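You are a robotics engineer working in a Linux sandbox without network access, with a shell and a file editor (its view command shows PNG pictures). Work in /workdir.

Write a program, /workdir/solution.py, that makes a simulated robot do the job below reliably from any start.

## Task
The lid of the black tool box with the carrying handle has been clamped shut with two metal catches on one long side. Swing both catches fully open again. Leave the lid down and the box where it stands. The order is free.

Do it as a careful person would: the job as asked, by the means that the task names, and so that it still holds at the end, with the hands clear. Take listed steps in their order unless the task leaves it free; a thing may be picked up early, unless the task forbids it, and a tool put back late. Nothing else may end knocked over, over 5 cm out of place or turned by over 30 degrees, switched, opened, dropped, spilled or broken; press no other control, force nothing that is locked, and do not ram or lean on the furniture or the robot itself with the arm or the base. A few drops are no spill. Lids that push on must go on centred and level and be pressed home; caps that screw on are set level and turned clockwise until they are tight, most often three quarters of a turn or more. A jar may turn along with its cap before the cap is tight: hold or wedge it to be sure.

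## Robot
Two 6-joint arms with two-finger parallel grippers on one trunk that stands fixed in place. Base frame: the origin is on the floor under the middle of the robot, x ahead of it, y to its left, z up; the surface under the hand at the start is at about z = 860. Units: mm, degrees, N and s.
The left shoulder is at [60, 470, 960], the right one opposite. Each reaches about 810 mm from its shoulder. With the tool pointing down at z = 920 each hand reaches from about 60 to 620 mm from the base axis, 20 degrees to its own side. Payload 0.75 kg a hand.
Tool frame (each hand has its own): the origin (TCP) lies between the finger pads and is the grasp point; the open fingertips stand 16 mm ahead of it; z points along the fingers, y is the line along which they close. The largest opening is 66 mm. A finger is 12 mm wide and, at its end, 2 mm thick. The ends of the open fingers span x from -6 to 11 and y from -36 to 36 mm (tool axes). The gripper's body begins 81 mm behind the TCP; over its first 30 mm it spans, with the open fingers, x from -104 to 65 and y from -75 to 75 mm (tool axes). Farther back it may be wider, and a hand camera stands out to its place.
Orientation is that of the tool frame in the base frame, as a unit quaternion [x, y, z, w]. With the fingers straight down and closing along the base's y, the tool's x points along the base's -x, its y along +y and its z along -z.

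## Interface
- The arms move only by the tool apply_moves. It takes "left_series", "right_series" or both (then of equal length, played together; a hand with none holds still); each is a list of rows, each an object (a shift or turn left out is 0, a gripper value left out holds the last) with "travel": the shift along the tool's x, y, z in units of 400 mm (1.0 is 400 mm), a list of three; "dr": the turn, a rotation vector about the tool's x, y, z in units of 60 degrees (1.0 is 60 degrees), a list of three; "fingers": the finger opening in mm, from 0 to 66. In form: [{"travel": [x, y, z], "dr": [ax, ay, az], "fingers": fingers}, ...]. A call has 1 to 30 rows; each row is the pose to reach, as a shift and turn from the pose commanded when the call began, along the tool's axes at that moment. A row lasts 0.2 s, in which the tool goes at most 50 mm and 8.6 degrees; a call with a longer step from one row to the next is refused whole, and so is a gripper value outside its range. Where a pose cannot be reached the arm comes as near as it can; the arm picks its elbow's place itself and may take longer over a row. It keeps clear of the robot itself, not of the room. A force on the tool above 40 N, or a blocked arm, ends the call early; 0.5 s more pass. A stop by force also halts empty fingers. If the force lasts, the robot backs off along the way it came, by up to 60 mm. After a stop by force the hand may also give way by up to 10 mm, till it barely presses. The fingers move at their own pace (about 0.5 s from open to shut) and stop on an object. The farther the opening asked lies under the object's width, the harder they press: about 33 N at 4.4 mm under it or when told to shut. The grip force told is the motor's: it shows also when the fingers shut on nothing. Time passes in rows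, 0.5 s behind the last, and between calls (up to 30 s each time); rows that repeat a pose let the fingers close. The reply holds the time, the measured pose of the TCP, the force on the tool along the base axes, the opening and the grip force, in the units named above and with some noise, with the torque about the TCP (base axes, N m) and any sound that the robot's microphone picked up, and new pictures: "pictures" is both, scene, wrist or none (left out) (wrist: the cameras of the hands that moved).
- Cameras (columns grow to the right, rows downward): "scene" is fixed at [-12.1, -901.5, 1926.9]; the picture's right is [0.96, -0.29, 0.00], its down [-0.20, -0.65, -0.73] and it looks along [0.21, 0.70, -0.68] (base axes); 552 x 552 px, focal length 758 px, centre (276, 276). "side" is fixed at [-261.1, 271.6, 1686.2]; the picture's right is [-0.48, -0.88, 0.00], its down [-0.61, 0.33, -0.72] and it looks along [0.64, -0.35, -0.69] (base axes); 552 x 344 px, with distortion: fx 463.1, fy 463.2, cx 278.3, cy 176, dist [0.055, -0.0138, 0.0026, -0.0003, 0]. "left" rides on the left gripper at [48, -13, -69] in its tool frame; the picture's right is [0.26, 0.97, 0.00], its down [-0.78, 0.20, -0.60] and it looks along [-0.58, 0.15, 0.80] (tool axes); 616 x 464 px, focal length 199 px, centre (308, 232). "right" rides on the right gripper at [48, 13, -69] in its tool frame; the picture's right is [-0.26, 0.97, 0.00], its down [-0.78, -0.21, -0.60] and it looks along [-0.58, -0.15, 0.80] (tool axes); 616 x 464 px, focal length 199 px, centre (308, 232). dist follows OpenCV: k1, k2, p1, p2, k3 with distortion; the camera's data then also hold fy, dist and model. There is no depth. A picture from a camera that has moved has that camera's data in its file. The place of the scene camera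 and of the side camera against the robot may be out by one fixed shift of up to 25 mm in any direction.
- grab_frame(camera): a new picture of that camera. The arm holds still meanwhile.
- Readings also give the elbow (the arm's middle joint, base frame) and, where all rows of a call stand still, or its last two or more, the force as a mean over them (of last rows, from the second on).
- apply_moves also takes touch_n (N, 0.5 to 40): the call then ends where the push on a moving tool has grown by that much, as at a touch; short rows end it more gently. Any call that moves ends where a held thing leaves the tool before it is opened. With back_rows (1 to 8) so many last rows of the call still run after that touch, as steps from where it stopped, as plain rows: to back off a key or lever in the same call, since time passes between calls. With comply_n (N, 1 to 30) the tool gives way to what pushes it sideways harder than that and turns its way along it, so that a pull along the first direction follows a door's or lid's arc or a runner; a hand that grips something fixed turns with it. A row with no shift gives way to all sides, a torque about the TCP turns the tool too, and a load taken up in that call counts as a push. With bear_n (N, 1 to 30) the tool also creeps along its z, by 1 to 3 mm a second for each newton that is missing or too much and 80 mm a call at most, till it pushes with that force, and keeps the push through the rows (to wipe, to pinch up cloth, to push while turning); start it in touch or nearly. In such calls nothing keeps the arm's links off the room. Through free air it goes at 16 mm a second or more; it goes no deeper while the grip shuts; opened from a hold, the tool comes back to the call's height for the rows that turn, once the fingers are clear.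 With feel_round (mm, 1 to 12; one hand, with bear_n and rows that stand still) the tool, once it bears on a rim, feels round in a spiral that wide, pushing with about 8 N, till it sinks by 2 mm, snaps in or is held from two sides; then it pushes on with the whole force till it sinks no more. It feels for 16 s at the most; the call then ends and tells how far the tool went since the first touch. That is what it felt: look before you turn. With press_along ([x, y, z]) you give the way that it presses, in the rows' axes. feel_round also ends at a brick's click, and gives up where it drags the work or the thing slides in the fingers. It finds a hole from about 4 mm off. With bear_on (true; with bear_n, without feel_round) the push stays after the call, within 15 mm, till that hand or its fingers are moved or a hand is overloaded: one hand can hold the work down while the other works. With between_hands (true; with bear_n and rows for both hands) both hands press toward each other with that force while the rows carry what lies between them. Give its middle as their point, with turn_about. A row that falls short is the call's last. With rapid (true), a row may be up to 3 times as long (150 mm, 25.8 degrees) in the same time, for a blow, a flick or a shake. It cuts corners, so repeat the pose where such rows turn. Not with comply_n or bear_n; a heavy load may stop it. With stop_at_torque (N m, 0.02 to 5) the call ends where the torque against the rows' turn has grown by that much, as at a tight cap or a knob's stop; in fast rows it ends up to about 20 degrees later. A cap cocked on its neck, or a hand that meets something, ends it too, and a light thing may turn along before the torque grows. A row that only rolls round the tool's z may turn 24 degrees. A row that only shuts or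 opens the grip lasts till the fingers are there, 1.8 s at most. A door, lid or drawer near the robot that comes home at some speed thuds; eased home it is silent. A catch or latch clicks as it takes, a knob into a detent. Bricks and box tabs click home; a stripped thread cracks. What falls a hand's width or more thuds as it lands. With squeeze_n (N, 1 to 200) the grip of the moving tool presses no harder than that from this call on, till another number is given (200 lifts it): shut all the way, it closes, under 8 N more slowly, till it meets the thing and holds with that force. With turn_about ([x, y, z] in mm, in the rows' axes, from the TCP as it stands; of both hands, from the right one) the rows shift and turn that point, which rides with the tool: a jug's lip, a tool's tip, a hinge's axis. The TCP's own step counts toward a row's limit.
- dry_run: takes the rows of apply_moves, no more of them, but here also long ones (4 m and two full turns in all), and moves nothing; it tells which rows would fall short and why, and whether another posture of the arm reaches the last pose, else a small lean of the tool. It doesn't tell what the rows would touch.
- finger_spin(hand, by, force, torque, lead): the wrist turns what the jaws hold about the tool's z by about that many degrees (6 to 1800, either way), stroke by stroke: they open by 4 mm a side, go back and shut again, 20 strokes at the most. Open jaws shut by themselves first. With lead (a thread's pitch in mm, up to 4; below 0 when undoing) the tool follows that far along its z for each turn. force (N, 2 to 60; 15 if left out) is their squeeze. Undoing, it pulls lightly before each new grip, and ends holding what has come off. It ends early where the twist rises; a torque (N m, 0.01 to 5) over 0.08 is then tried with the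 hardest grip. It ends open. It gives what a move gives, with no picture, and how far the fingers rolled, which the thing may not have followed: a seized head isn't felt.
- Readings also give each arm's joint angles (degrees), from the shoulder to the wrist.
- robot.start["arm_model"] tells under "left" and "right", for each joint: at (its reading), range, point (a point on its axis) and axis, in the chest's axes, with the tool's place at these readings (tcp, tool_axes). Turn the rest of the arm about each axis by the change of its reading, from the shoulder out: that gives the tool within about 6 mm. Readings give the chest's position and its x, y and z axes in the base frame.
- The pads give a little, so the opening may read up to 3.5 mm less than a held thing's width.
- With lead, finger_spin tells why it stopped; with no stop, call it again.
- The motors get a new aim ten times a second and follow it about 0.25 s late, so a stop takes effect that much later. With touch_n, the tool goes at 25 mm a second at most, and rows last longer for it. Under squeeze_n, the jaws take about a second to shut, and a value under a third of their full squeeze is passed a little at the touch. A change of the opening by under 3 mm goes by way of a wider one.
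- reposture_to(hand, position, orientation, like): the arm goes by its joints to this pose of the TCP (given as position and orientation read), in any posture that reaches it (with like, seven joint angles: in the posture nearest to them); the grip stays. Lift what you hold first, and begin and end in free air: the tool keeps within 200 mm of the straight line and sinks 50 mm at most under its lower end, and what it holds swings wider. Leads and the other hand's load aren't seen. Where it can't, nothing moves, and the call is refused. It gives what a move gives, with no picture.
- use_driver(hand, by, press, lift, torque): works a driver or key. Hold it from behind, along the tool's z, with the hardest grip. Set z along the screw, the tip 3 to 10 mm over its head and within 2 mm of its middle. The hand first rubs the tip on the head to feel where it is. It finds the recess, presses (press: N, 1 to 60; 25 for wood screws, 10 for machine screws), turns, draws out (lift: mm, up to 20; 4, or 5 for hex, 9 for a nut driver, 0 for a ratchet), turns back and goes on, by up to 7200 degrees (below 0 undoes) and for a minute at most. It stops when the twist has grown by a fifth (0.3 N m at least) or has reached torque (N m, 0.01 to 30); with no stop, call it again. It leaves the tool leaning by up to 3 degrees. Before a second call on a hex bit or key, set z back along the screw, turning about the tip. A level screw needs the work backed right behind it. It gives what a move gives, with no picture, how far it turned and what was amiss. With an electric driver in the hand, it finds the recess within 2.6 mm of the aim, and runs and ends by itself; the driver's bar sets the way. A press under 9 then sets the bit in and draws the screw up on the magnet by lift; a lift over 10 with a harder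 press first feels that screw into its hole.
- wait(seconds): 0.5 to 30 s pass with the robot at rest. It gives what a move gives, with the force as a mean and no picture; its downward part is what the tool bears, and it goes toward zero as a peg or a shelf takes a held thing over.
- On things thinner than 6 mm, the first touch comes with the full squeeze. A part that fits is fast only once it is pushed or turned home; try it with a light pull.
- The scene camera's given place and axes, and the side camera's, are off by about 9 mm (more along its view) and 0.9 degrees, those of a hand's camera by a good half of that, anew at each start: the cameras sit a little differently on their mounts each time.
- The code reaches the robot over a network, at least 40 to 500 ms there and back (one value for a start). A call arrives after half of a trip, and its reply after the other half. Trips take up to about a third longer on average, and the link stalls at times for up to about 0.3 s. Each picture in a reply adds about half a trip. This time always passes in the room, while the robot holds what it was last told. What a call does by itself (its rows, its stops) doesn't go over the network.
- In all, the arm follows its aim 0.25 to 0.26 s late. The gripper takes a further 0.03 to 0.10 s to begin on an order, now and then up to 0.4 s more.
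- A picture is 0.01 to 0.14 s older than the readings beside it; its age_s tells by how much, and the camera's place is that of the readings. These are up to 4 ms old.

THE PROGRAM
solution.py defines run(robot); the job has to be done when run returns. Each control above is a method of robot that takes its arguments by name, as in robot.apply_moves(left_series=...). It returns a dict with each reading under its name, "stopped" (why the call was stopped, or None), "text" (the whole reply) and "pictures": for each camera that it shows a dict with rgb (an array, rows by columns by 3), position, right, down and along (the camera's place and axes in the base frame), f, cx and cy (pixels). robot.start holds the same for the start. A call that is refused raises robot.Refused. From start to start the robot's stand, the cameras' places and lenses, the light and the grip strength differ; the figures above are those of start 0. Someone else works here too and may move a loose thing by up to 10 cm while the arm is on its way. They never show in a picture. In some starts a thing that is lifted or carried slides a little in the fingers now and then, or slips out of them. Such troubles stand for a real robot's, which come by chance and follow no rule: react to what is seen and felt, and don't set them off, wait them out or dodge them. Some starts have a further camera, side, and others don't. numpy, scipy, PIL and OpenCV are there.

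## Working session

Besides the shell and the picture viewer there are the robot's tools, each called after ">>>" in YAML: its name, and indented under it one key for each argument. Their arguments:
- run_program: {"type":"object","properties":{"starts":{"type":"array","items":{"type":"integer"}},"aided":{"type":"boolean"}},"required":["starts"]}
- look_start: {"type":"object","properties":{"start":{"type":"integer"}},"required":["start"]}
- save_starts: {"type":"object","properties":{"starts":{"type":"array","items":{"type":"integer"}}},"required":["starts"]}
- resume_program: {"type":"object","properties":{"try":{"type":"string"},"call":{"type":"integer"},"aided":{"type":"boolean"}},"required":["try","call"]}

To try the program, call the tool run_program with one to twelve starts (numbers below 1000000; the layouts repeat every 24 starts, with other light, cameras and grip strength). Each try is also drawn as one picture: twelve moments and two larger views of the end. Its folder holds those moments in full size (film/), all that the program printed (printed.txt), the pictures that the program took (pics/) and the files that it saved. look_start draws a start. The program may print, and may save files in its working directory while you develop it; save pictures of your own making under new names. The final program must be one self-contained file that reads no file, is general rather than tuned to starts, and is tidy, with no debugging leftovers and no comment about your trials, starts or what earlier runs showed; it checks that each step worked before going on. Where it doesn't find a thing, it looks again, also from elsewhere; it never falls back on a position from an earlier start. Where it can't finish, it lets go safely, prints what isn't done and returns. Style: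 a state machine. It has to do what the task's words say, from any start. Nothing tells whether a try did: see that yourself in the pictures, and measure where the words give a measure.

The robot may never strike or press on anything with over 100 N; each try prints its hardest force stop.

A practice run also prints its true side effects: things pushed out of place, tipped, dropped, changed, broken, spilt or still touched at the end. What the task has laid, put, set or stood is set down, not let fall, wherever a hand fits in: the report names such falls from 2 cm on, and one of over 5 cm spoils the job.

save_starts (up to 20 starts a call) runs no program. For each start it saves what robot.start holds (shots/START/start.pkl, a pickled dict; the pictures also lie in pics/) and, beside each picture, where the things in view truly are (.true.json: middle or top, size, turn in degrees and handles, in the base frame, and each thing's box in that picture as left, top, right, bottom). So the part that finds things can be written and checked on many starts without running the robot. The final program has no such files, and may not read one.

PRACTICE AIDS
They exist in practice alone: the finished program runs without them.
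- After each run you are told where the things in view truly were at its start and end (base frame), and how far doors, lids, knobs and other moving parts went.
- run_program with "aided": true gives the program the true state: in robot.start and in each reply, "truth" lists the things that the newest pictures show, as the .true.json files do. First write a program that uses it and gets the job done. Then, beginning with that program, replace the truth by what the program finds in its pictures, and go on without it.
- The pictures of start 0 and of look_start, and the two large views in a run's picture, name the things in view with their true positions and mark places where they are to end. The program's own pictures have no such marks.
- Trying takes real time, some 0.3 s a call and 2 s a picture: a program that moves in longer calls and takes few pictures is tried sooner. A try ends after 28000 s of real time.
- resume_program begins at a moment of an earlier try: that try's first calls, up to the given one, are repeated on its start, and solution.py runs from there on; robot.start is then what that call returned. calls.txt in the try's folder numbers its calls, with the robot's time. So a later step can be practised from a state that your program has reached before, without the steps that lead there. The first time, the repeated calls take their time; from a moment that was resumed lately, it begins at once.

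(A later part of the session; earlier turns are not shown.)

View /workdir/runs/010_start8/film.png

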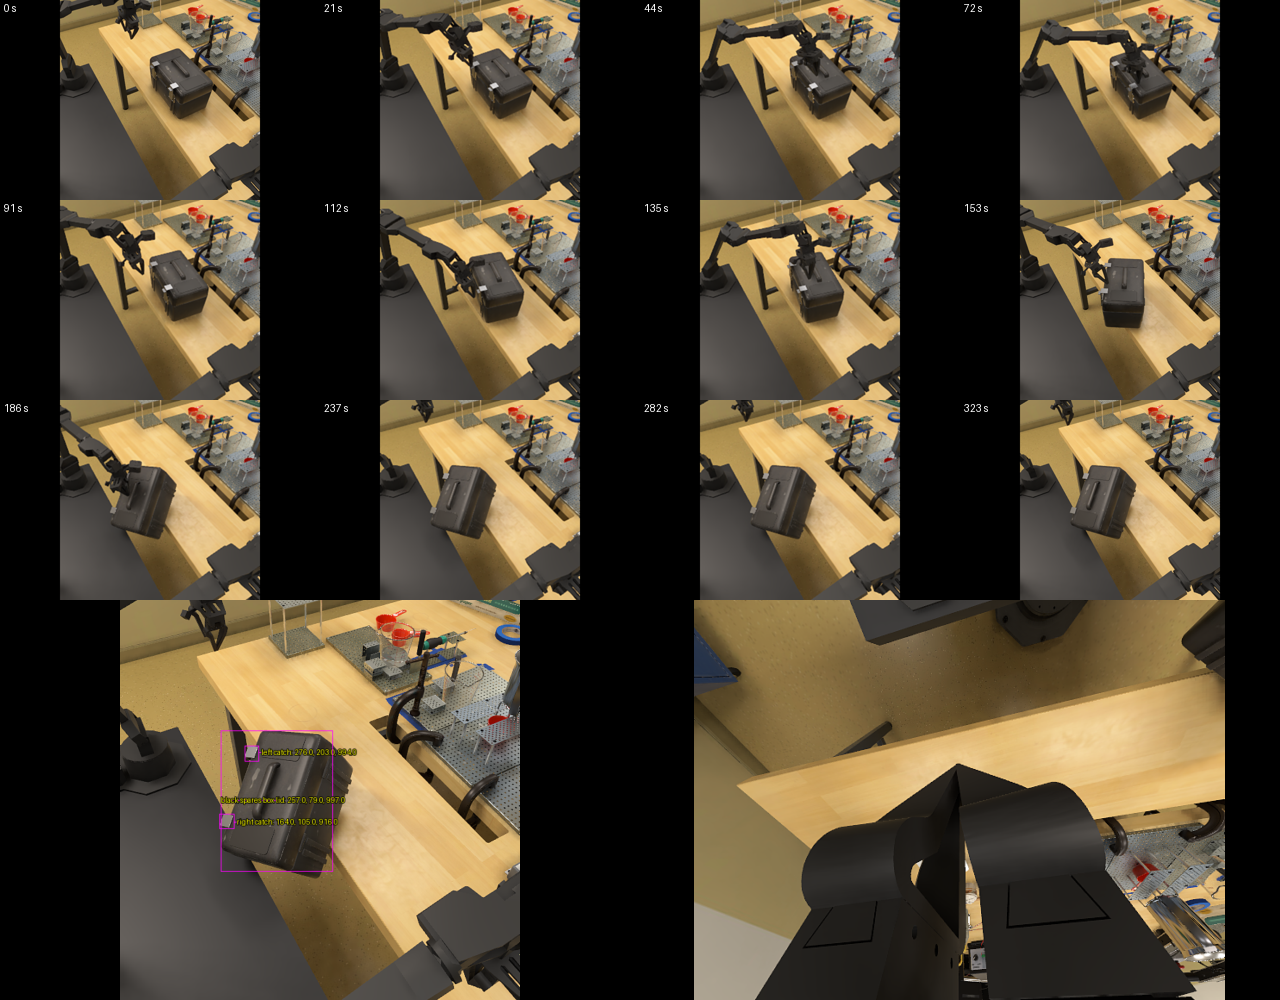

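```bash
cd /workdir && cat build.sh && cat dev/p0_head.py dev/p3_job.py
```

```text
#!/bin/bash
cd /workdir; cat dev/p0_head.py dev/p1_vision.py > solution.py; echo >> solution.py; cat dev/p2_arm.py dev/p3_job.py "$@" >> solution.py; python3 -c "import solution"
"""Swing both catches of the black tool box fully open.

A wire model of the box is fitted to the edges in the pictures. The nearer
hand sets its shut fingertips behind the flap of a catch, just clear of the
lid, and draws the catch round its hinge down to its stop. A picture then
tells the catch's angle; a catch that is not fully open is taken again.

Box frame: the origin lies midway between the two catch hinges, x points into
the box, y runs along the hinges, z is up. Units: mm, degrees, N.
"""
import itertools
from dataclasses import dataclass, replace
from enum import Enum, auto

import cv2
import numpy as np
from scipy.ndimage import map_coordinates
from scipy.optimize import least_squares
from scipy.spatial.transform import Rotation

# ------------------------------------------------------------------- the job
# Places of a waiting tip: x, y outward from its shoulder, z. The later ones give other views.
RESTS = np.array([[290.0, 0.0, 1140.0], [330.0, 50.0, 1170.0], [250.0, -40.0, 1150.0], [230.0, 110.0, 1160.0]])
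# Places of the tip for looking at the box, in its frame; y is toward the arm's own side.
LOOKOUTS = np.array([[-70.0, -10.0, 168.0], [-100.0, 20.0, 185.0], [-90.0, -30.0, 150.0]])
LOOKOUT_LEAN = 18.0
# The hands scan the table round these places if the fixed cameras do not lead to the box.
SCAN_PLACES = [(380.0, y) for y in (0.0, 240.0, -240.0)]
LEAST_EVIDENCE = 60.0
CLEAR_HEIGHT = 125.0   # over the hinges: above the carrying handle
HOVER = 20.0           # over the place where the tip goes in
# The tip's way round a hinge: bearing from upright, radius, forward lean of the tool.
# It begins just under the lid's top and goes on past the catch's stop.
ARC = np.array([[-27.0, 80.2, 5.0], [-21.0, 77.4, 5.0], [10.0, 76.0, 7.0],
                [80.0, 61.0, 22.0], [113.0, 58.0, 25.0], [126.0, 58.0, 25.0]])
FLAP_LEAD = 27.0       # the tip goes in this many degrees behind the catch's angle
MIDWAY = 60.0          # bearing at which the stroke pauses for a look
MIDWAY_ANGLE = 74.0    # where the catch should be by then
HELD_BACK = 5.5        # a tip that trails its aim by this many degrees has met the stop
DEEPER = 1.0           # each further stroke runs this much nearer to the hinge
OPEN_ENOUGH = 105.0
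MOST_ROLL = 28.0
MOST_STROKES, MOST_SETBACKS = 5, 12


class State(Enum):
    PARK = auto()
    FIND = auto()
    CHOOSE = auto()
    INSPECT = auto()
    ALIGN = auto()
    HOOK = auto()
    DRAW = auto()
    PRESS = auto()
    WITHDRAW = auto()
    RECOVER = auto()
    FINISH = auto()
    END = auto()


def heading(vector):
    return np.degrees(np.arctan2(vector[1], vector[0]))


class Job:
    def __init__(self, robot):
        self.robot = robot
        self.arms = [Arm(robot, side) for side in ("left", "right")]
        self.arm = None       # the arm at work
        self.catch = None     # the catch in hand
        self.box = None       # level pose of the box, in terms of the working arm's readings
        self.leads = []       # places where the box may be, still to be looked at
        self.bearing = 0.0    # where the tip is on its way round the hinge
        self.roll = 0.0       # how far the tool is rolled inward for reach
        self.opened = [False, False]
        self.strokes = [0, 0]
        self.setbacks = 0

    def run(self):
        steps = {State.PARK: self.park, State.FIND: self.find, State.CHOOSE: self.choose,
                 State.INSPECT: self.inspect, State.ALIGN: self.align, State.HOOK: self.hook,
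                 State.DRAW: self.draw, State.PRESS: self.press, State.WITHDRAW: self.withdraw,
                 State.RECOVER: self.recover, State.FINISH: self.finish}
        state = State.PARK
        while state is not State.END:
            try:
                state = steps[state]()
            except Trouble as trouble:
                print(f"{state.name}: {trouble}")
                self.setbacks += 1
                state = State.RECOVER if self.setbacks < MOST_SETBACKS else State.FINISH

    # ---------------------------------------------------------------- states
    def park(self):
        """Take both hands aside and measure how each camera sits against its fingers."""
        for arm in self.arms:
            if arm.mount is None:
                self.rest(arm, RESTS[self.setbacks % len(RESTS)], fingers=WIDE_OPEN, picture=True)
                arm.mount = fit_mount(arm.reading["pictures"][arm.side], *arm.given_mount, arm.read("gripper_width"))
            if arm.mount is None:
                raise Trouble(f"the {arm.side} camera does not show its fingers clearly")
        return State.FIND

    def find(self):
        """Take the next place where the box may be, first those that the fixed cameras show."""
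        if not self.leads:
            angles = np.zeros(2) if self.box is None else self.box.angles
            cameras = ["scene"] + ["side"] * ("side" in self.robot.start["pictures"])
            fits = [search_table(View(self.robot.grab_frame(camera=name)["pictures"][name]), angles)
                    for name in cameras]
            self.leads = [standing_box(*fit.origin[:2], fit.yaw, angles)
                          for fit in sorted(fits, key=lambda fit: -fit.evidence) if fit.evidence > LEAST_EVIDENCE]
            self.leads += [standing_box(x, y, 0, angles) for x, y in SCAN_PLACES]
        self.box = self.leads.pop(0)
        return State.CHOOSE

    def choose(self):
        """Take the next catch and the arm for it; the other arm goes aside."""
        catch, arm = self.next_work()
        if catch is None:
            return State.FINISH
        if self.arm not in (None, arm):
            self.rest(self.arm, RESTS[0])
        self.catch, self.arm = catch, arm
        return State.INSPECT

    def inspect(self):
        """Look at the box from in front and above, and read the angles of its catches."""
        self.arm.move([self.lookout()], fingers=SHUT, picture=True)
        seen = self.look(search_near)
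        self.leads = []
        for catch, match in enumerate(seen.catch_match):
            if match > FAIR_MATCH:
                self.opened[catch] = seen.angles[catch] >= OPEN_ENOUGH
        return State.ALIGN if self.next_work() == (self.catch, self.arm) else State.CHOOSE

    def align(self):
        """Bring the tip over the place behind the flap."""
        self.bearing = self.box.angles[self.catch] - FLAP_LEAD
        entry, lean = self.arc(self.bearing)
        above = np.array([entry[0], 0, CLEAR_HEIGHT])
        self.roll = self.least_roll(above, lean)
        was_read, was_seen = self.arm.tip, self.box.from_base(self.arm.tip)
        self.arm.move([self.pose(above, lean, self.roll)], picture=True)
        seen = self.look(follow)
        self.correct_yaw(seen, self.arm.tip - was_read, seen.from_base(self.arm.tip) - was_seen)
        hover = entry + [0, 0, HOVER]
        for _ in range(3):
            self.arm.move([self.pose(hover, lean, self.roll)], STEADY, picture=True)
            self.look(follow)
            if np.all(abs(self.tip_from_hinge() - hover) < [6, 6, 12]):
                return State.HOOK
        raise Trouble("the fingertips do not settle over the catch")

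    def hook(self):
        """Lower the tip behind the flap; at a shut catch it just touches the lid."""
        entry, lean = self.arc(self.bearing)
        self.arm.move([self.pose(entry, lean, self.roll)], SLOW, touching=True, picture=True)
        self.look(follow)
        if np.any(abs(self.tip_from_hinge() - entry) > [6, 7, 6]):
            raise Trouble("the fingertips are not behind the flap")
        return State.DRAW if self.bearing < MIDWAY - 15 else State.PRESS

    def draw(self):
        """Draw the catch off the lid and well over, and see that it came along."""
        self.stroke(MIDWAY, self.roll, picture=True)
        self.box.angles[self.catch] = MIDWAY_ANGLE
        try:
            if self.look(follow).angles[self.catch] < MIDWAY - 10:
                raise Trouble(f"the {CATCH_NAMES[self.catch]} did not come along")
        except Trouble:
            self.strokes[self.catch] += 1
            raise
        return State.PRESS

    def press(self):
        """Push the catch on down, in short steps at the end, until its stop holds the tip back."""
        roll = self.least_roll(*self.arc(FULLY_OPEN))
        for bearing in np.linspace(ARC[-2, 0], ARC[-1, 0], 6):
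            self.stroke(bearing, roll)
            x, _, z = self.tip_from_hinge()
            if bearing - heading([z, -x]) > HELD_BACK:
                break
        self.strokes[self.catch] += 1
        self.box.angles[self.catch] = FULLY_OPEN
        return State.WITHDRAW

    def withdraw(self):
        self.lift()
        return State.INSPECT

    def recover(self):
        """Get clear of the box and begin again with finding it."""
        self.lift()
        return State.PARK

    def finish(self):
        try:
            if self.arm is not None:
                self.lift()
                self.rest(self.arm, RESTS[0], fingers=WIDE_OPEN)
        except Trouble as trouble:
            print(f"The hand could not be taken aside: {trouble}")
        for name, opened in zip(CATCH_NAMES, self.opened):
            print(f"The {name} is fully open." if opened else f"NOT DONE: the {name} was not seen fully open.")
        return State.END

    # ---------------------------------------------------------------- moving
    def next_work(self):
        """A catch still to be opened, the inner one first, and the nearer arm. Near ties change nothing."""
        places = {catch: self.box.to_base(hinge(catch)) for catch in range(2)
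                  if not self.opened[catch] and self.strokes[catch] < MOST_STROKES}
        if not places:
            return None, None
        catch = min(places, key=lambda catch: abs(places[catch][1]) - 40 * (catch == self.catch))
        return catch, min(self.arms, key=lambda arm: np.linalg.norm(places[catch] - arm.shoulder) - 25 * (arm is self.arm))

    def lookout(self):
        """A pose before the middle of the box, or as near to it as the arm reaches."""
        for aside, roll in itertools.product(range(0, 181, 20), (16, 22, MOST_ROLL)):
            point = (LOOKOUTS[self.setbacks % len(LOOKOUTS)] + [-aside / 4, aside, 0]) * [1, self.arm.outward, 1]
            pose = self.pose(point - hinge(self.catch), LOOKOUT_LEAN, roll)
            if self.arm.reaches(*pose):
                return pose
        raise Trouble("the box is out of reach")

    def rest(self, arm, place, **options):
        arm.move([(place * [1, arm.outward, 1] + [0, arm.shoulder[1], 0], TOOL_DOWN)], **options)

    def lift(self):
        rise = 0 if self.arm is None else CLEAR_HEIGHT - self.tip_from_hinge()[2]
        if rise > 5:
            self.arm.move([(self.arm.tip + [0, 0, rise], self.arm.axes)], 2 * STEADY)

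    def arc(self, bearing):
        """The tip's place from the hinge and the tool's lean, at this bearing."""
        radius, lean = (np.interp(bearing, ARC[:, 0], ARC[:, column]) for column in (1, 2))
        return turn("y", -bearing) @ [0, 0, radius - DEEPER * self.strokes[self.catch]], lean

    def stroke(self, bearing, roll, **options):
        steps = int((bearing - self.bearing) / 5.2) + 2
        way = np.linspace((self.bearing, self.roll), (bearing, roll), steps)[1:]
        self.arm.move([self.pose(*self.arc(at), rolled) for at, rolled in way], STEADY, touching=True, **options)
        self.bearing, self.roll = bearing, roll

    def pose(self, point, lean, roll):
        """Tip at a point given from the hinge. The tool leans forward and rolls inward; excess roll adds to the lean."""
        lean += max(roll - MOST_ROLL, 0)
        axes = turn("x", -self.arm.outward * min(roll, MOST_ROLL)) @ turn("y", -lean) @ TOOL_DOWN
        return self.box.to_base(point + hinge(self.catch)), self.box.axes @ axes

    def least_roll(self, point, lean):
        for roll in range(8, 57, 4):
            if self.arm.reaches(*self.pose(point, lean, roll)):
                return roll
        raise Trouble(f"the {CATCH_NAMES[self.catch]} is out of reach")

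    # --------------------------------------------------------------- looking
    def tip_from_hinge(self):
        return self.box.from_base(self.arm.tip) - hinge(self.catch)

    def look(self, search):
        """Update the box from the working hand's newest picture, and return it as seen."""
        skew, tip = self.arm.skew, self.arm.tip
        guess = Box(tip + skew @ (self.box.origin - tip), skew @ self.box.axes, self.box.angles)
        seen = search(self.arm.view(), guess)
        if seen.evidence < 2 * LEAST_EVIDENCE or min(seen.body_match, seen.catch_match[self.catch]) < FAIR_MATCH:
            raise Trouble(f"the {CATCH_NAMES[self.catch]} is not where it was expected")
        self.adopt(seen, self.box.yaw + seen.yaw - guess.yaw)
        return seen

    def correct_yaw(self, seen, way_read, way_seen):
        """One way of the tip, as read and as seen, tells the box's yaw without the wrist's error."""
        if np.linalg.norm(way_seen[:2]) > 70:
            error = (heading(way_read) - heading(way_seen) - seen.yaw + 180) % 360 - 180
            self.adopt(seen, seen.yaw + np.clip(error, -7, 7))

    def adopt(self, seen, yaw):
        """Set the box level, at this yaw, so that it lies against the tip as it was seen."""
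        axes, tip = turn("z", yaw), self.arm.tip
        self.arm.skew = seen.axes @ axes.T
        self.box = Box(tip - axes @ seen.from_base(tip), axes, seen.angles.copy())


def run(robot):
    Job(robot).run()
```

```bash
cd /workdir && cat dev/p1_vision.py dev/p2_arm.py
```

```text
# ------------------------------------------------------------------ the box
TABLE_Z = 860.0
HINGE_HEIGHT = 105.0
BODY_MIDDLE = 96.5
# Rounded rings round the body and the lid: z, half depth, half length, radius.
BODY_RINGS = ((-104.5, 81.1, 141.7, 9.0), (18.2, 88.1, 148.9, 13.0), (61.6, 85.7, 147.2, 12.7),
              (70.4, 82.3, 143.6, 13.5), (73.8, 65.7, 137.7, 20.0))
BODY_CORE = np.array([[14.0, -141.0, -100.0], [179.0, 141.0, 69.0]])
CATCH_Y = (84.0, -84.0)
CATCH_NAMES = ("left catch", "right catch")
FULLY_OPEN = 110.0
# The plates of a shut catch (lowest and highest corner), measured from the middle of its hinge.
LEVER = np.array([[0.0, -13.8, 0.0], [0.0, 13.8, 76.9]])
FLAP = np.array([[-0.8, -13.8, 76.9], [29.3, 13.8, 76.9]])
TAB = np.array([[-10.7, -11.0, 64.8], [-0.8, 11.0, 64.8]])

# ----------------------------------------------------------------- the hands
# Outline of one finger as its camera sees it: tool x, y from the pad, tool z.
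FINGER_EDGES = np.array([[[-10.1, 1.1, -25.0], [-0.7, 0.0, 16.0]],
                         [[-0.7, 0.0, 16.0], [9.2, 0.0, 16.0]],
                         [[9.2, 1.0, 16.0], [15.5, 8.8, -10.0]]])
# Cross-sections of the shut fingers, with a margin: tool z, least x, most x, half width.
FINGER_SECTIONS = ((18.0, -2.0, 10.5, 3.5), (-10.0, -9.0, 17.0, 11.5),
                   (-28.0, -13.0, 22.0, 19.0), (-36.0, -30.0, 25.0, 32.0), (-70.0, -60.0, 20.0, 44.0))
# The corner of the shut fingertips that draws the catch, in the tool frame.
TIP = np.array([9.2, 0.0, 16.0])

BODY = -1   # part number of the body's edges; the catches have 0 and 1


def turn(axis, degrees):
    return Rotation.from_euler(axis, degrees, degrees=True).as_matrix()


def turn_by(vector):
    return Rotation.from_rotvec(vector, degrees=True).as_matrix()


def turn_vector(matrix):
    return Rotation.from_matrix(matrix).as_rotvec(degrees=True)


def unit(vectors):
    return vectors / np.maximum(np.linalg.norm(vectors, axis=-1, keepdims=True), 1e-9)


@dataclass
class Box:
    """Pose of the box, the angles of its catches, and how well a picture bears them out."""
    origin: np.ndarray
    axes: np.ndarray
    angles: np.ndarray
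    evidence: float = 0.0
    body_match: float = 0.0
    catch_match: tuple = (0.0, 0.0)

    @property
    def yaw(self):
        return np.degrees(np.arctan2(-self.axes[0, 1], self.axes[1, 1]))

    def to_base(self, points):
        return np.asarray(points) @ self.axes.T + self.origin

    def from_base(self, points):
        return (np.asarray(points) - self.origin) @ self.axes


def standing_box(x, y, yaw, angles):
    return Box(np.array([x, y, TABLE_Z + HINGE_HEIGHT]), turn("z", yaw), angles)


class View:
    """One picture with its camera, and the edges in it."""
    DIRECTIONS = 16

    def __init__(self, picture, eye=None, axes=None):
        rgb = np.ascontiguousarray(picture["rgb"])
        self.focal = np.array([picture["f"], picture.get("fy", picture["f"])], float)
        self.centre = np.array([picture["cx"], picture["cy"]]) - 0.5
        if picture.get("dist") is not None:
            lens = np.vstack([np.c_[np.diag(self.focal), self.centre], [0, 0, 1]])
            rgb = cv2.undistort(rgb, lens, np.asarray(picture["dist"], float))
        self.eye = np.array(picture["position"], float) if eye is None else eye
        self.axes = camera_axes(picture) if axes is None else axes
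        self.rgb = cv2.GaussianBlur(rgb.astype(np.float32), (0, 0), 0.7)
        self.dim = 0.15 * float(np.percentile(self.rgb, 90)) + 2.0
        self.free = np.zeros(rgb.shape[:2], np.uint8)
        self.free[4:-4, 4:-4] = 1
        self._maps = {}

    def project(self, points):
        seen = (points - self.eye) @ self.axes
        return seen[..., :2] / np.maximum(seen[..., 2:], 1.0) * self.focal + self.centre

    def edges(self, points, tangents):
        """Pixels, normals and pixels per millimetre of short pieces of edge."""
        pixels = self.project(points)
        run = self.project(points + tangents) - pixels
        return pixels, unit(run[..., ::-1] * [1, -1]), np.linalg.norm(run, axis=-1)

    def hide(self, points):
        """Ignore what lies behind the convex hull of these points."""
        hull = cv2.convexHull(np.round(self.project(points)).astype(np.int32))
        cv2.fillConvexPoly(self.free, hull, 0)

    def _cells(self, pixels):
        cells = np.clip(pixels + 0.5, 0, np.array(self.free.shape[::-1]) - 1).astype(np.intp)
        return cells[..., 1], cells[..., 0]

    def shows(self, pixels):
        return self.free[self._cells(pixels)] > 0

    def _edge_maps(self, reach):
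        """For each direction, the nearness of [any edge, an edge from black to bright]."""
        if reach not in self._maps:
            level = np.log(self.rgb + self.dim)
            slope = np.stack([cv2.Sobel(level, -1, 1, 0), cv2.Sobel(level, -1, 0, 1)], -1) / 8
            size = np.linalg.norm(slope, axis=-1) + 1e-6
            near = cv2.getStructuringElement(cv2.MORPH_ELLIPSE, (reach | 1, reach | 1))
            maps = np.zeros((2, self.DIRECTIONS) + self.free.shape, np.float32)
            for k in range(self.DIRECTIONS):
                angle = 2 * np.pi * k / self.DIRECTIONS
                rise = slope @ np.float32([np.cos(angle), np.sin(angle)])
                aligned = np.clip((abs(rise) / size - 0.88) / 0.08, 0, 1)
                kinds = ((np.clip((abs(rise) - 0.012) / 0.035, 0, 1) * aligned).max(-1),
                         np.clip((rise[..., 0] - 0.02) / 0.06, 0, 1) * aligned[..., 0])
                for kind, found in enumerate(kinds):
                    found = cv2.GaussianBlur(found * self.free, (0, 0), 0.6)
                    maps[kind, k] = cv2.GaussianBlur(cv2.dilate(found, near), (0, 0), 0.3 + reach / 2)
            self._maps[reach] = maps
        return self._maps[reach]

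    def match(self, pixels, normals, outline, reach=0):
        """0 to 1: is there such an edge within about `reach` pixels?"""
        direction = np.arctan2(normals[..., 1], normals[..., 0]) / (2 * np.pi)
        direction = np.round(direction * self.DIRECTIONS).astype(np.intp) % self.DIRECTIONS
        return self._edge_maps(reach)[(outline.astype(np.intp), direction, *self._cells(pixels))]

    def nearest_edges(self, pixels, normals, outline, reach):
        """The likeliest edge across each pixel, and its strength from 0 to 1."""
        offsets = np.arange(-reach - 1.5, reach + 1.6, 0.5)
        lines = pixels[:, None] + offsets[:, None] * normals[:, None]
        colours = np.stack([map_coordinates(self.rgb[..., c], [lines[..., 1], lines[..., 0]],
                                            order=1, mode="nearest") for c in range(3)], -1)
        rise = (colours[:, 4:] - colours[:, :-4]) / 2
        rise = np.where(outline[:, None], rise[..., 0], np.sqrt((rise ** 2).mean(-1)))
        before, peak, after = rise[:, :-2], rise[:, 1:-1], rise[:, 2:]
        contrast = peak / (colours[:, 3:-3].mean(-1) + self.dim)
        strength = np.tanh(np.maximum(contrast - 0.012, 0) / np.where(outline, 0.12, 0.06)[:, None])
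        strength *= (peak >= before) & (peak > after)
        offsets = offsets[3:-3]
        best = np.arange(len(pixels)), (strength * np.exp(-0.5 * (offsets / reach) ** 2)).argmax(1)
        bend = np.maximum(2 * peak[best] - before[best] - after[best], 1e-6)
        offset = offsets[best[1]] + np.clip(0.25 * (after[best] - before[best]) / bend, -0.5, 0.5)
        found = pixels + offset[:, None] * normals
        return found, strength[best] * self.shows(found)


def camera_axes(picture):
    return Rotation.from_matrix(np.array([picture[k] for k in ("right", "down", "along")]).T).as_matrix()


# ---------------------------------------------------------- the wire model
def body_points():
    points = []
    for z, depth, length, radius in BODY_RINGS:
        for quarter, (sx, sy) in enumerate(((1, 1), (-1, 1), (-1, -1), (1, -1))):
            for angle in np.radians(np.linspace(0, 90, 6) + 90 * quarter):
                points.append([BODY_MIDDLE + sx * (depth - radius) + radius * np.cos(angle),
                               sy * (length - radius) + radius * np.sin(angle), z])
    return np.array(points)


def catch_lines():
    """The side edges of each plate, and the free ends of flap and tab."""
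    lines = [[[low[0], y, low[2]], [high[0], y, high[2]]]
             for low, high in (LEVER, FLAP, TAB) for y in (low[1], high[1])]
    lines += [[corner, corner * [1, -1, 1]] for corner in (FLAP[0], FLAP[1], TAB[0])]
    return np.array(lines)


def pieces(lines, spacing):
    """Cut lines into short pieces: their middles, directions and lengths."""
    runs = lines[:, 1] - lines[:, 0]
    lengths = np.linalg.norm(runs, axis=1)
    counts = np.maximum(np.round(lengths / spacing), 1).astype(int)
    line = np.repeat(np.arange(len(lines)), counts)
    share = np.concatenate([(np.arange(n) + 0.5) / n for n in counts])
    return lines[line, 0] + runs[line] * share[:, None], unit(runs)[line], (lengths / counts)[line]


BODY_POINTS = body_points()
CATCH_PIECES = pieces(catch_lines(), 2.5)


def behind(block, eye, points):
    """Which points does the block hide from the eye?"""
    rays = points - eye
    crossings = (block - eye)[:, None] / np.where(abs(rays) < 1e-9, 1e-9, rays)
    enter, leave = crossings.min(0).max(1), crossings.max(0).min(1)
    return (enter <= leave) & (enter < 0.999) & (leave > 0)


def hinge(catch):
    return np.array([0.0, CATCH_Y[catch], 0.0])


def outline_pieces(eye):
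    """The body's outline from above, but for walls seen edge-on: these mirror the table."""
    rays = BODY_POINTS - eye
    ground = rays[:, :2] / np.maximum(-rays[:, 2:], 1.0)
    rim = BODY_POINTS[cv2.convexHull(np.float32(ground), clockwise=True, returnPoints=False)[:, 0]]
    points, tangents, lengths = pieces(np.stack([rim, np.roll(rim, -1, 0)], 1), 6.0)
    facing = abs((np.cross(tangents, [0, 0, 1]) * unit(eye - points)).sum(1))
    plain = (points[:, 2] > 1 - HINGE_HEIGHT) | (facing > 0.2)
    return points[plain], tangents[plain], lengths[plain]


class Wires:
    """The pieces of edge that can be seen of a box from one place, in the box frame."""

    def __init__(self, box, eye):
        eye = box.from_base(eye)
        frames = [(turn("y", -angle), hinge(catch)) for catch, angle in enumerate(box.angles)]
        points, tangents, lengths = CATCH_PIECES
        groups = [outline_pieces(eye)] + [(points @ axes.T + at, tangents @ axes.T, lengths) for axes, at in frames]
        points, tangents, lengths = map(np.concatenate, zip(*groups))
        parts = np.repeat([BODY, 0, 1], [len(group[0]) for group in groups])
        seen = (parts == BODY) | ~behind(BODY_CORE, eye, points)
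        for (axes, at), plate in itertools.product(frames, (LEVER, FLAP, TAB)):
            seen &= ~behind(plate, (eye - at) @ axes, (points - at) @ axes)
        self.points, self.tangents = points[seen], tangents[seen]
        self.lengths, self.parts = lengths[seen], parts[seen]
        self.outline = self.parts == BODY

    def in_view(self, view, box):
        """Pixels, normals and shown lengths (pixels) of the pieces."""
        pixels, normals, scale = view.edges(box.to_base(self.points), self.tangents @ box.axes.T)
        return pixels, normals, np.minimum(scale, 2.0) * self.lengths * view.shows(pixels)


# --------------------------------------------------------------- the fitting
CHANCE_MATCH = 0.35   # edges that match less than this count against a fit
FAIR_MATCH = 0.5      # a part whose edges match more than this counts as seen


def rate(view, box):
    """The box with the measures of how well the picture bears it out."""
    wires = Wires(box, view.eye)
    pixels, normals, lengths = wires.in_view(view, box)
    match = view.match(pixels, normals, wires.outline)

    def share(part, least):
        shown = lengths * (wires.parts == part)
        return float(match @ shown / max(shown.sum(), least))

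    return replace(box, evidence=float((match - CHANCE_MATCH) @ lengths),
                   body_match=share(BODY, 150), catch_match=(share(0, 60), share(1, 60)))


def fit_box(view, box, prior, slack, reaches):
    """Draw the model onto the nearest edges; slack is the prior's error in height, tilt and yaw."""
    height, tilt, yaw = slack
    stiffness = np.array([100, 100, height, tilt, tilt, yaw, 3, 3], float) ** -2
    for reach in reaches:
        wires = Wires(box, view.eye)
        pixels, normals, lengths = wires.in_view(view, box)
        found, strength = view.nearest_edges(pixels, normals, wires.outline, reach)
        errors = ((found - pixels) * normals).sum(1)
        points = box.to_base(wires.points)
        motions = list(np.eye(3)) + [np.radians(np.cross(axis, points - box.origin)) for axis in np.eye(3)]
        opening = np.radians(np.cross(-box.axes[:, 1], points - box.origin))
        motions += [opening * (wires.parts == catch)[:, None] for catch in range(2)]
        slopes = np.array([((view.project(points + 0.01 * m) - pixels) * normals).sum(1) / 0.01
                           for m in motions])
        scale = view.focal[0] / np.linalg.norm(points - view.eye, axis=1)
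        variance = (reach / 4) ** 2 + (np.where(wires.outline, 0.5, 0.15) * scale) ** 2
        weights = strength * np.minimum(lengths / 6, 1) / variance / (1 + errors ** 2 / (4 * variance)) ** 2
        pull = np.r_[prior.origin - box.origin, turn_vector(prior.axes @ box.axes.T), 0, 0]
        step = np.linalg.solve((slopes * weights) @ slopes.T + np.diag(stiffness),
                               slopes @ (weights * errors) + stiffness * pull)
        box = Box(box.origin + step[:3], turn_by(step[3:6]) @ box.axes,
                  np.clip(box.angles + step[6:] * (box.angles > 0), 0, FULLY_OPEN + 5))
    return rate(view, box)


def candidates(view, guesses, spread, step, yaws, reach, count):
    """The best distinct poses among level shifts and turns of the guesses."""
    line = np.arange(-spread, spread + 0.1, step)
    shifts = np.array([[x, y, 0.0] for x in line for y in line])
    found = []
    for guess, yaw in itertools.product(guesses, yaws):
        box = replace(guess, axes=turn("z", yaw) @ guess.axes)
        wires = Wires(box, view.eye)
        few = slice(None, None, 3)
        pixels, normals, scale = view.edges(box.to_base(wires.points[few]) + shifts[:, None],
                                            wires.tangents[few] @ box.axes.T)
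        lengths = np.minimum(scale, 2.0) * wires.lengths[few] * view.shows(pixels)
        lengths *= np.where(wires.outline[few], 1.0, 0.4)
        scores = ((view.match(pixels, normals, wires.outline[few], reach) - CHANCE_MATCH) * lengths).sum(1)
        found += [(scores[k], replace(box, origin=box.origin + shifts[k])) for k in np.argsort(-scores)[:12]]
    chosen = []
    for _, box in sorted(found, key=lambda item: -item[0]):
        if all(np.linalg.norm(box.origin - other.origin) + 2 * abs(box.yaw - other.yaw) > 2.5 * step
               for other in chosen):
            chosen.append(box)
            if len(chosen) == count:
                break
    return chosen


def likeliest(boxes):
    return max(boxes, key=lambda box: box.evidence)


def read_angles(view, box):
    """Try every angle of each catch and keep the one that the picture shows, if it shows one."""
    for catch in range(2):
        trials = [rate(view, replace(box, angles=np.where(np.arange(2) == catch, angle, box.angles)))
                  for angle in np.arange(0, FULLY_OPEN + 1, 2.0)]
        box = likeliest([box] + [trial for trial in trials if trial.catch_match[catch] > FAIR_MATCH])
    return box


def search_table(view, angles):
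    """Look for the box in a fixed camera's picture, anywhere on the table before the robot."""
    guesses = [standing_box(x, y, 0, angles) for x in range(270, 511, 120) for y in range(-420, 421, 120)]
    return likeliest(fit_box(view, box, box, (15, 1.5, 15), (8, 5, 5, 3, 2))
                     for box in candidates(view, guesses, 56, 8, range(-42, 43, 6), 6, 12))


def search_near(view, guess):
    """Look for the box in a hand's picture, up to about 14 cm from the guess."""
    slack = (15, 4, 30)
    best = rate(view, guess)
    for spread, step, yaws, reach in ((140, 10, range(-30, 31, 6), 12), (24, 4, range(-4, 5, 2), 6)):
        levels = [replace(best, origin=best.origin + [0, 0, 1.2 * step * k]) for k in range(-2, 3)]
        fits = [fit_box(view, box, guess, slack, (16, 16, 12, 12, 8, 8, 5, 3, 2))
                for level in levels for box in candidates(view, [level], spread, step, yaws, reach, 4)]
        best = fit_box(view, read_angles(view, likeliest([best] + fits)), guess, slack, (5, 3, 3, 2, 2))
    return best


def follow(view, guess):
    """Fit the box in a hand's picture, up to about 1 cm from the guess."""
    slack = (4, 0.7, 1.5)
    fits = [fit_box(view, box, guess, slack, reaches)
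            for box in [guess] + candidates(view, [guess], 12, 1.5, (-1.5, 0, 1.5), 4, 5)
            for reaches in ((14, 10, 8, 6, 4, 3, 2), (6, 4, 3, 2))]
    return fit_box(view, read_angles(view, likeliest(fits)), guess, slack, (4, 3, 2, 2))


def fit_mount(picture, eye, axes, opening):
    """Place and axes of a hand's camera in the tool frame, from the open fingers; None if unsure."""
    view = View(picture, eye, axes)
    finger = FINGER_EDGES + [0, opening / 2, 0]
    lines = np.concatenate([finger, finger[:, ::-1] * [1, -1, 1]])
    share = np.linspace(0.15, 0.85, 10)[:, None]
    points = np.concatenate([a + (b - a) * share for a, b in lines])
    tangents = np.repeat(unit(lines[:, 1] - lines[:, 0]), len(share), axis=0)
    outline = np.ones(len(points), bool)

    def moved(error):
        return (points - eye - error[:3]) @ turn_by(error[3:]) + eye

    shifts = np.array(list(itertools.product(np.arange(-16, 16.1, 1.6), repeat=3)))
    pixels, normals, _ = view.edges(points - shifts[:, None], tangents)
    error = np.r_[shifts[view.match(pixels, normals, outline, 3).sum(1).argmax()], 0, 0, 0]
    for reach in (6, 4, 2):
        pixels, normals, _ = view.edges(moved(error), tangents)
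        found, strength = view.nearest_edges(pixels, normals, outline, reach)

        def misfit(trial):
            return np.r_[((view.project(moved(trial)) - found) * normals).sum(1) * strength / 0.5,
                         trial[:3] / 5, trial[3:] / 0.4]

        error = least_squares(misfit, error, loss="soft_l1").x
    good = (abs(misfit(error)[:-6]) < 2) & (strength > 0.5)
    if good.reshape(len(lines), -1).mean(1).min() < 0.6:
        return None
    return eye + error[:3], turn_by(error[3:]) @ axes

# ------------------------------------------------------------------ the arms
ROW_TRAVEL, ROW_TURN, MOST_ROWS = 400.0, 60.0, 30
TOOL_DOWN = np.diag([-1.0, 1.0, -1.0])
JOINT_PLAY = np.array([0.15, 0.87, 0.55, 0.15, 0.28, 0.25])   # how far friction holds each joint back
PLAY_GROWTH = np.array([0, 0.0135, 0, 0, 0, 0])               # more, for each degree the arm leans out
JOINT_MARGIN = np.array([5.0, 5.0, 28.0, 5.0, 7.0, 5.0])      # kept from the joints' ends in planning
WIDE_OPEN, SHUT = 66, 0
FAST, STEADY, SLOW = 28.0, 10.0, 5.0   # mm a row


class Trouble(Exception):
    """A step did not work."""


class Chain:
    """Kinematics of one arm in the base frame."""

    def __init__(self, start, side):
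        model = start["arm_model"][side]
        chest, chest_axes = np.array(start["chest position"]), np.array(start["chest axes"])
        self.joints = [k for k, axis in enumerate(model["axis"]) if np.any(axis)]
        self.zero = np.array(model["at"])[self.joints]
        self.low, self.high = np.array(model["range"])[self.joints].T
        self.points = np.array(model["point"])[self.joints] @ chest_axes + chest
        self.axes = unit(np.array(model["axis"])[self.joints] @ chest_axes)
        self.tcp = np.array(model["tcp"]) @ chest_axes + chest
        self.tool = Rotation.from_matrix((np.array(model["tool_axes"]) @ chest_axes).T).as_matrix()

    def forward(self, angles):
        """Place and axes of the tool, and their rates by the joints."""
        axes, shift, lines = np.eye(3), np.zeros(3), []
        for joint, axis, point in zip(turn_by(self.axes * (angles - self.zero)[:, None]), self.axes, self.points):
            lines.append((axes @ axis, axes @ point + shift))
            shift, axes = shift + axes @ (point - joint @ point), axes @ joint
        place = axes @ self.tcp + shift
        return place, axes @ self.tool, np.array([np.r_[np.cross(a, place - p), a] for a, p in lines]).T

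    def inverse(self, place, axes, angles, margin=1.0):
        """Joint angles near the given ones for this tool pose; None if it is out of reach."""
        weight = np.repeat([1.0, 200.0], 3)
        for _ in range(40):
            at, at_axes, rates = self.forward(angles)
            miss = weight * np.r_[place - at, np.radians(turn_vector(axes @ at_axes.T))]
            if np.linalg.norm(miss) < 0.02:
                return angles
            rates = rates * weight[:, None]
            step = np.degrees(np.linalg.solve(rates.T @ rates + 25 * np.eye(6), rates.T @ miss))
            angles = np.clip(angles + step * min(1, 20 / abs(step).max()), self.low + margin, self.high - margin)
        return None


class Arm:
    """One arm with its hand and camera. Poses are (place of the TIP, tool axes)."""

    def __init__(self, robot, side):
        self.robot, self.side, self.reading = robot, side, robot.start
        self.chain = Chain(robot.start, side)
        self.shoulder = self.chain.points[1]
        self.outward = np.sign(self.shoulder[1])
        self.command = self.tcp, self.axes
        self.sag = np.zeros(6)    # the joints' offsets from their aims, beyond their play
        self.skew = np.eye(3)     # how the error of the hand's readings turns what its camera sees
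        picture = robot.start["pictures"].get(side) or robot.grab_frame(camera=side)["pictures"][side]
        self.given_mount = (picture["position"] - self.tcp) @ self.axes, self.axes.T @ camera_axes(picture)
        self.mount = None

    def read(self, name):
        return np.array(self.reading[f"{self.side}_{name}"], float)

    @property
    def tcp(self):
        return self.read("position")

    @property
    def axes(self):
        return Rotation.from_quat(self.read("orientation")).as_matrix()

    @property
    def tip(self):
        return self.tcp + self.axes @ TIP

    @property
    def angles(self):
        return self.read("joint angles")[self.chain.joints]

    def reaches(self, tip, axes):
        return self.chain.inverse(tip - axes @ TIP, axes, self.angles, JOINT_MARGIN) is not None

    def view(self):
        """The hand camera's picture of the last move, taken with the fingers shut."""
        eye, axes = self.mount
        view = View(self.reading["pictures"][self.side], self.tcp + self.axes @ eye, self.axes @ axes)
        for pair in zip(FINGER_SECTIONS, FINGER_SECTIONS[1:]):
            corners = [[x, y, z] for z, *xs, half in pair for x in xs for y in (-half, half)]
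            view.hide(corners @ self.axes.T + self.tcp)
        return view

    def move(self, poses, pace=FAST, touching=False, fingers=None, picture=False):
        """Go through the poses in straight lines, each joint's aim leading by its lag."""
        path = self._joint_path(poses, pace)
        aims, ways = self._aims(path)
        rows = self._rows(aims + aims[-1:] * (1 if fingers is None else 4))
        for first in range(0, len(rows), MOST_ROWS):
            self._play(rows[first:first + MOST_ROWS], fingers, picture and first + MOST_ROWS >= len(rows))
        if not touching:
            miss = self._angles_of(self.tcp, self.axes) - path[-1]
            self.sag = np.clip(self.sag + miss * (abs(ways) > 0.8), -2.5, 2.5)

    def _angles_of(self, place, axes):
        angles = self.chain.inverse(place, axes, self.angles, margin=-5.0)
        return self.angles if angles is None else angles

    def _joint_path(self, poses, pace):
        """Joint angles along the way, a row apart, slowing down toward the end."""
        path = [self._angles_of(self.tcp, self.axes)]
        for leg, ((tip0, axes0), (tip1, axes1)) in enumerate(zip([(self.tip, self.axes), *poses], poses), 1):
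            twist = turn_vector(axes1 @ axes0.T)
            steps = max(np.linalg.norm(tip1 - tip0) / pace, np.linalg.norm(twist) / 4)
            if leg < len(poses):
                shares = np.linspace(0, 1, int(steps) + 2)
            else:
                shares = np.sin(np.linspace(0, np.pi / 2, int(steps * np.pi / 2) + 3))
            for share in shares[1:]:
                axes = turn_by(share * twist) @ axes0
                path.append(self.chain.inverse(tip0 + share * (tip1 - tip0) - axes @ TIP, axes, path[-1]))
                if path[-1] is None:
                    raise Trouble(f"the {self.side} hand's way is out of reach")
        return path

    def _aims(self, path):
        """Joint aims that make the joints follow the path, and each joint's last run one way."""
        lead = self._angles_of(*self.command) - path[0]
        aims, ways = [], np.zeros(6)
        for here, there in zip(path, path[1:]):
            step = there - here
            ways = np.where(ways * step < 0, step, ways + step)
            play = JOINT_PLAY + PLAY_GROWTH * there
            lead = np.where(abs(ways) > 0.05, np.sign(ways) * play - self.sag, lead)
            if not aims:
                aims.append(here + lead)
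            aims.append(there + lead)
        return [np.clip(aim, self.chain.low + 1, self.chain.high - 1) for aim in aims], ways

    def _rows(self, aims):
        """Tool poses for the aims, with more between them where a step is too long for a row."""
        poses = [self.command] + [self.chain.forward(aim)[:2] for aim in aims]
        rows = []
        for (place0, axes0), (place1, axes1) in zip(poses, poses[1:]):
            shift, twist = place1 - place0, turn_vector(axes1 @ axes0.T)
            steps = int(max(np.linalg.norm(shift) / 45, np.linalg.norm(twist) / 8)) + 1
            rows += [(place0 + share * shift, turn_by(share * twist) @ axes0)
                     for share in np.arange(1, steps + 1) / steps]
        return rows

    def _play(self, poses, fingers, picture):
        place, axes = self.command
        grip = {} if fingers is None else {"fingers": fingers}
        rows = [{"travel": ((to - place) @ axes / ROW_TRAVEL).tolist(),
                 "dr": (turn_vector(axes.T @ to_axes) / ROW_TURN).tolist(), **grip} for to, to_axes in poses]
        try:
            self.reading = self.robot.apply_moves(**{f"{self.side}_series": rows},
                                                  pictures="wrist" if picture else "none")
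        except self.robot.Refused as refusal:
            raise Trouble(f"a move was refused: {refusal}") from refusal
        self.command = poses[-1]
        if self.reading["stopped"] or np.linalg.norm(self.tcp - poses[-1][0]) > 45:
            self.command = self.tcp, self.axes
            raise Trouble(f"the {self.side} hand stopped: {self.reading['stopped'] or 'short of its aim'}")
```

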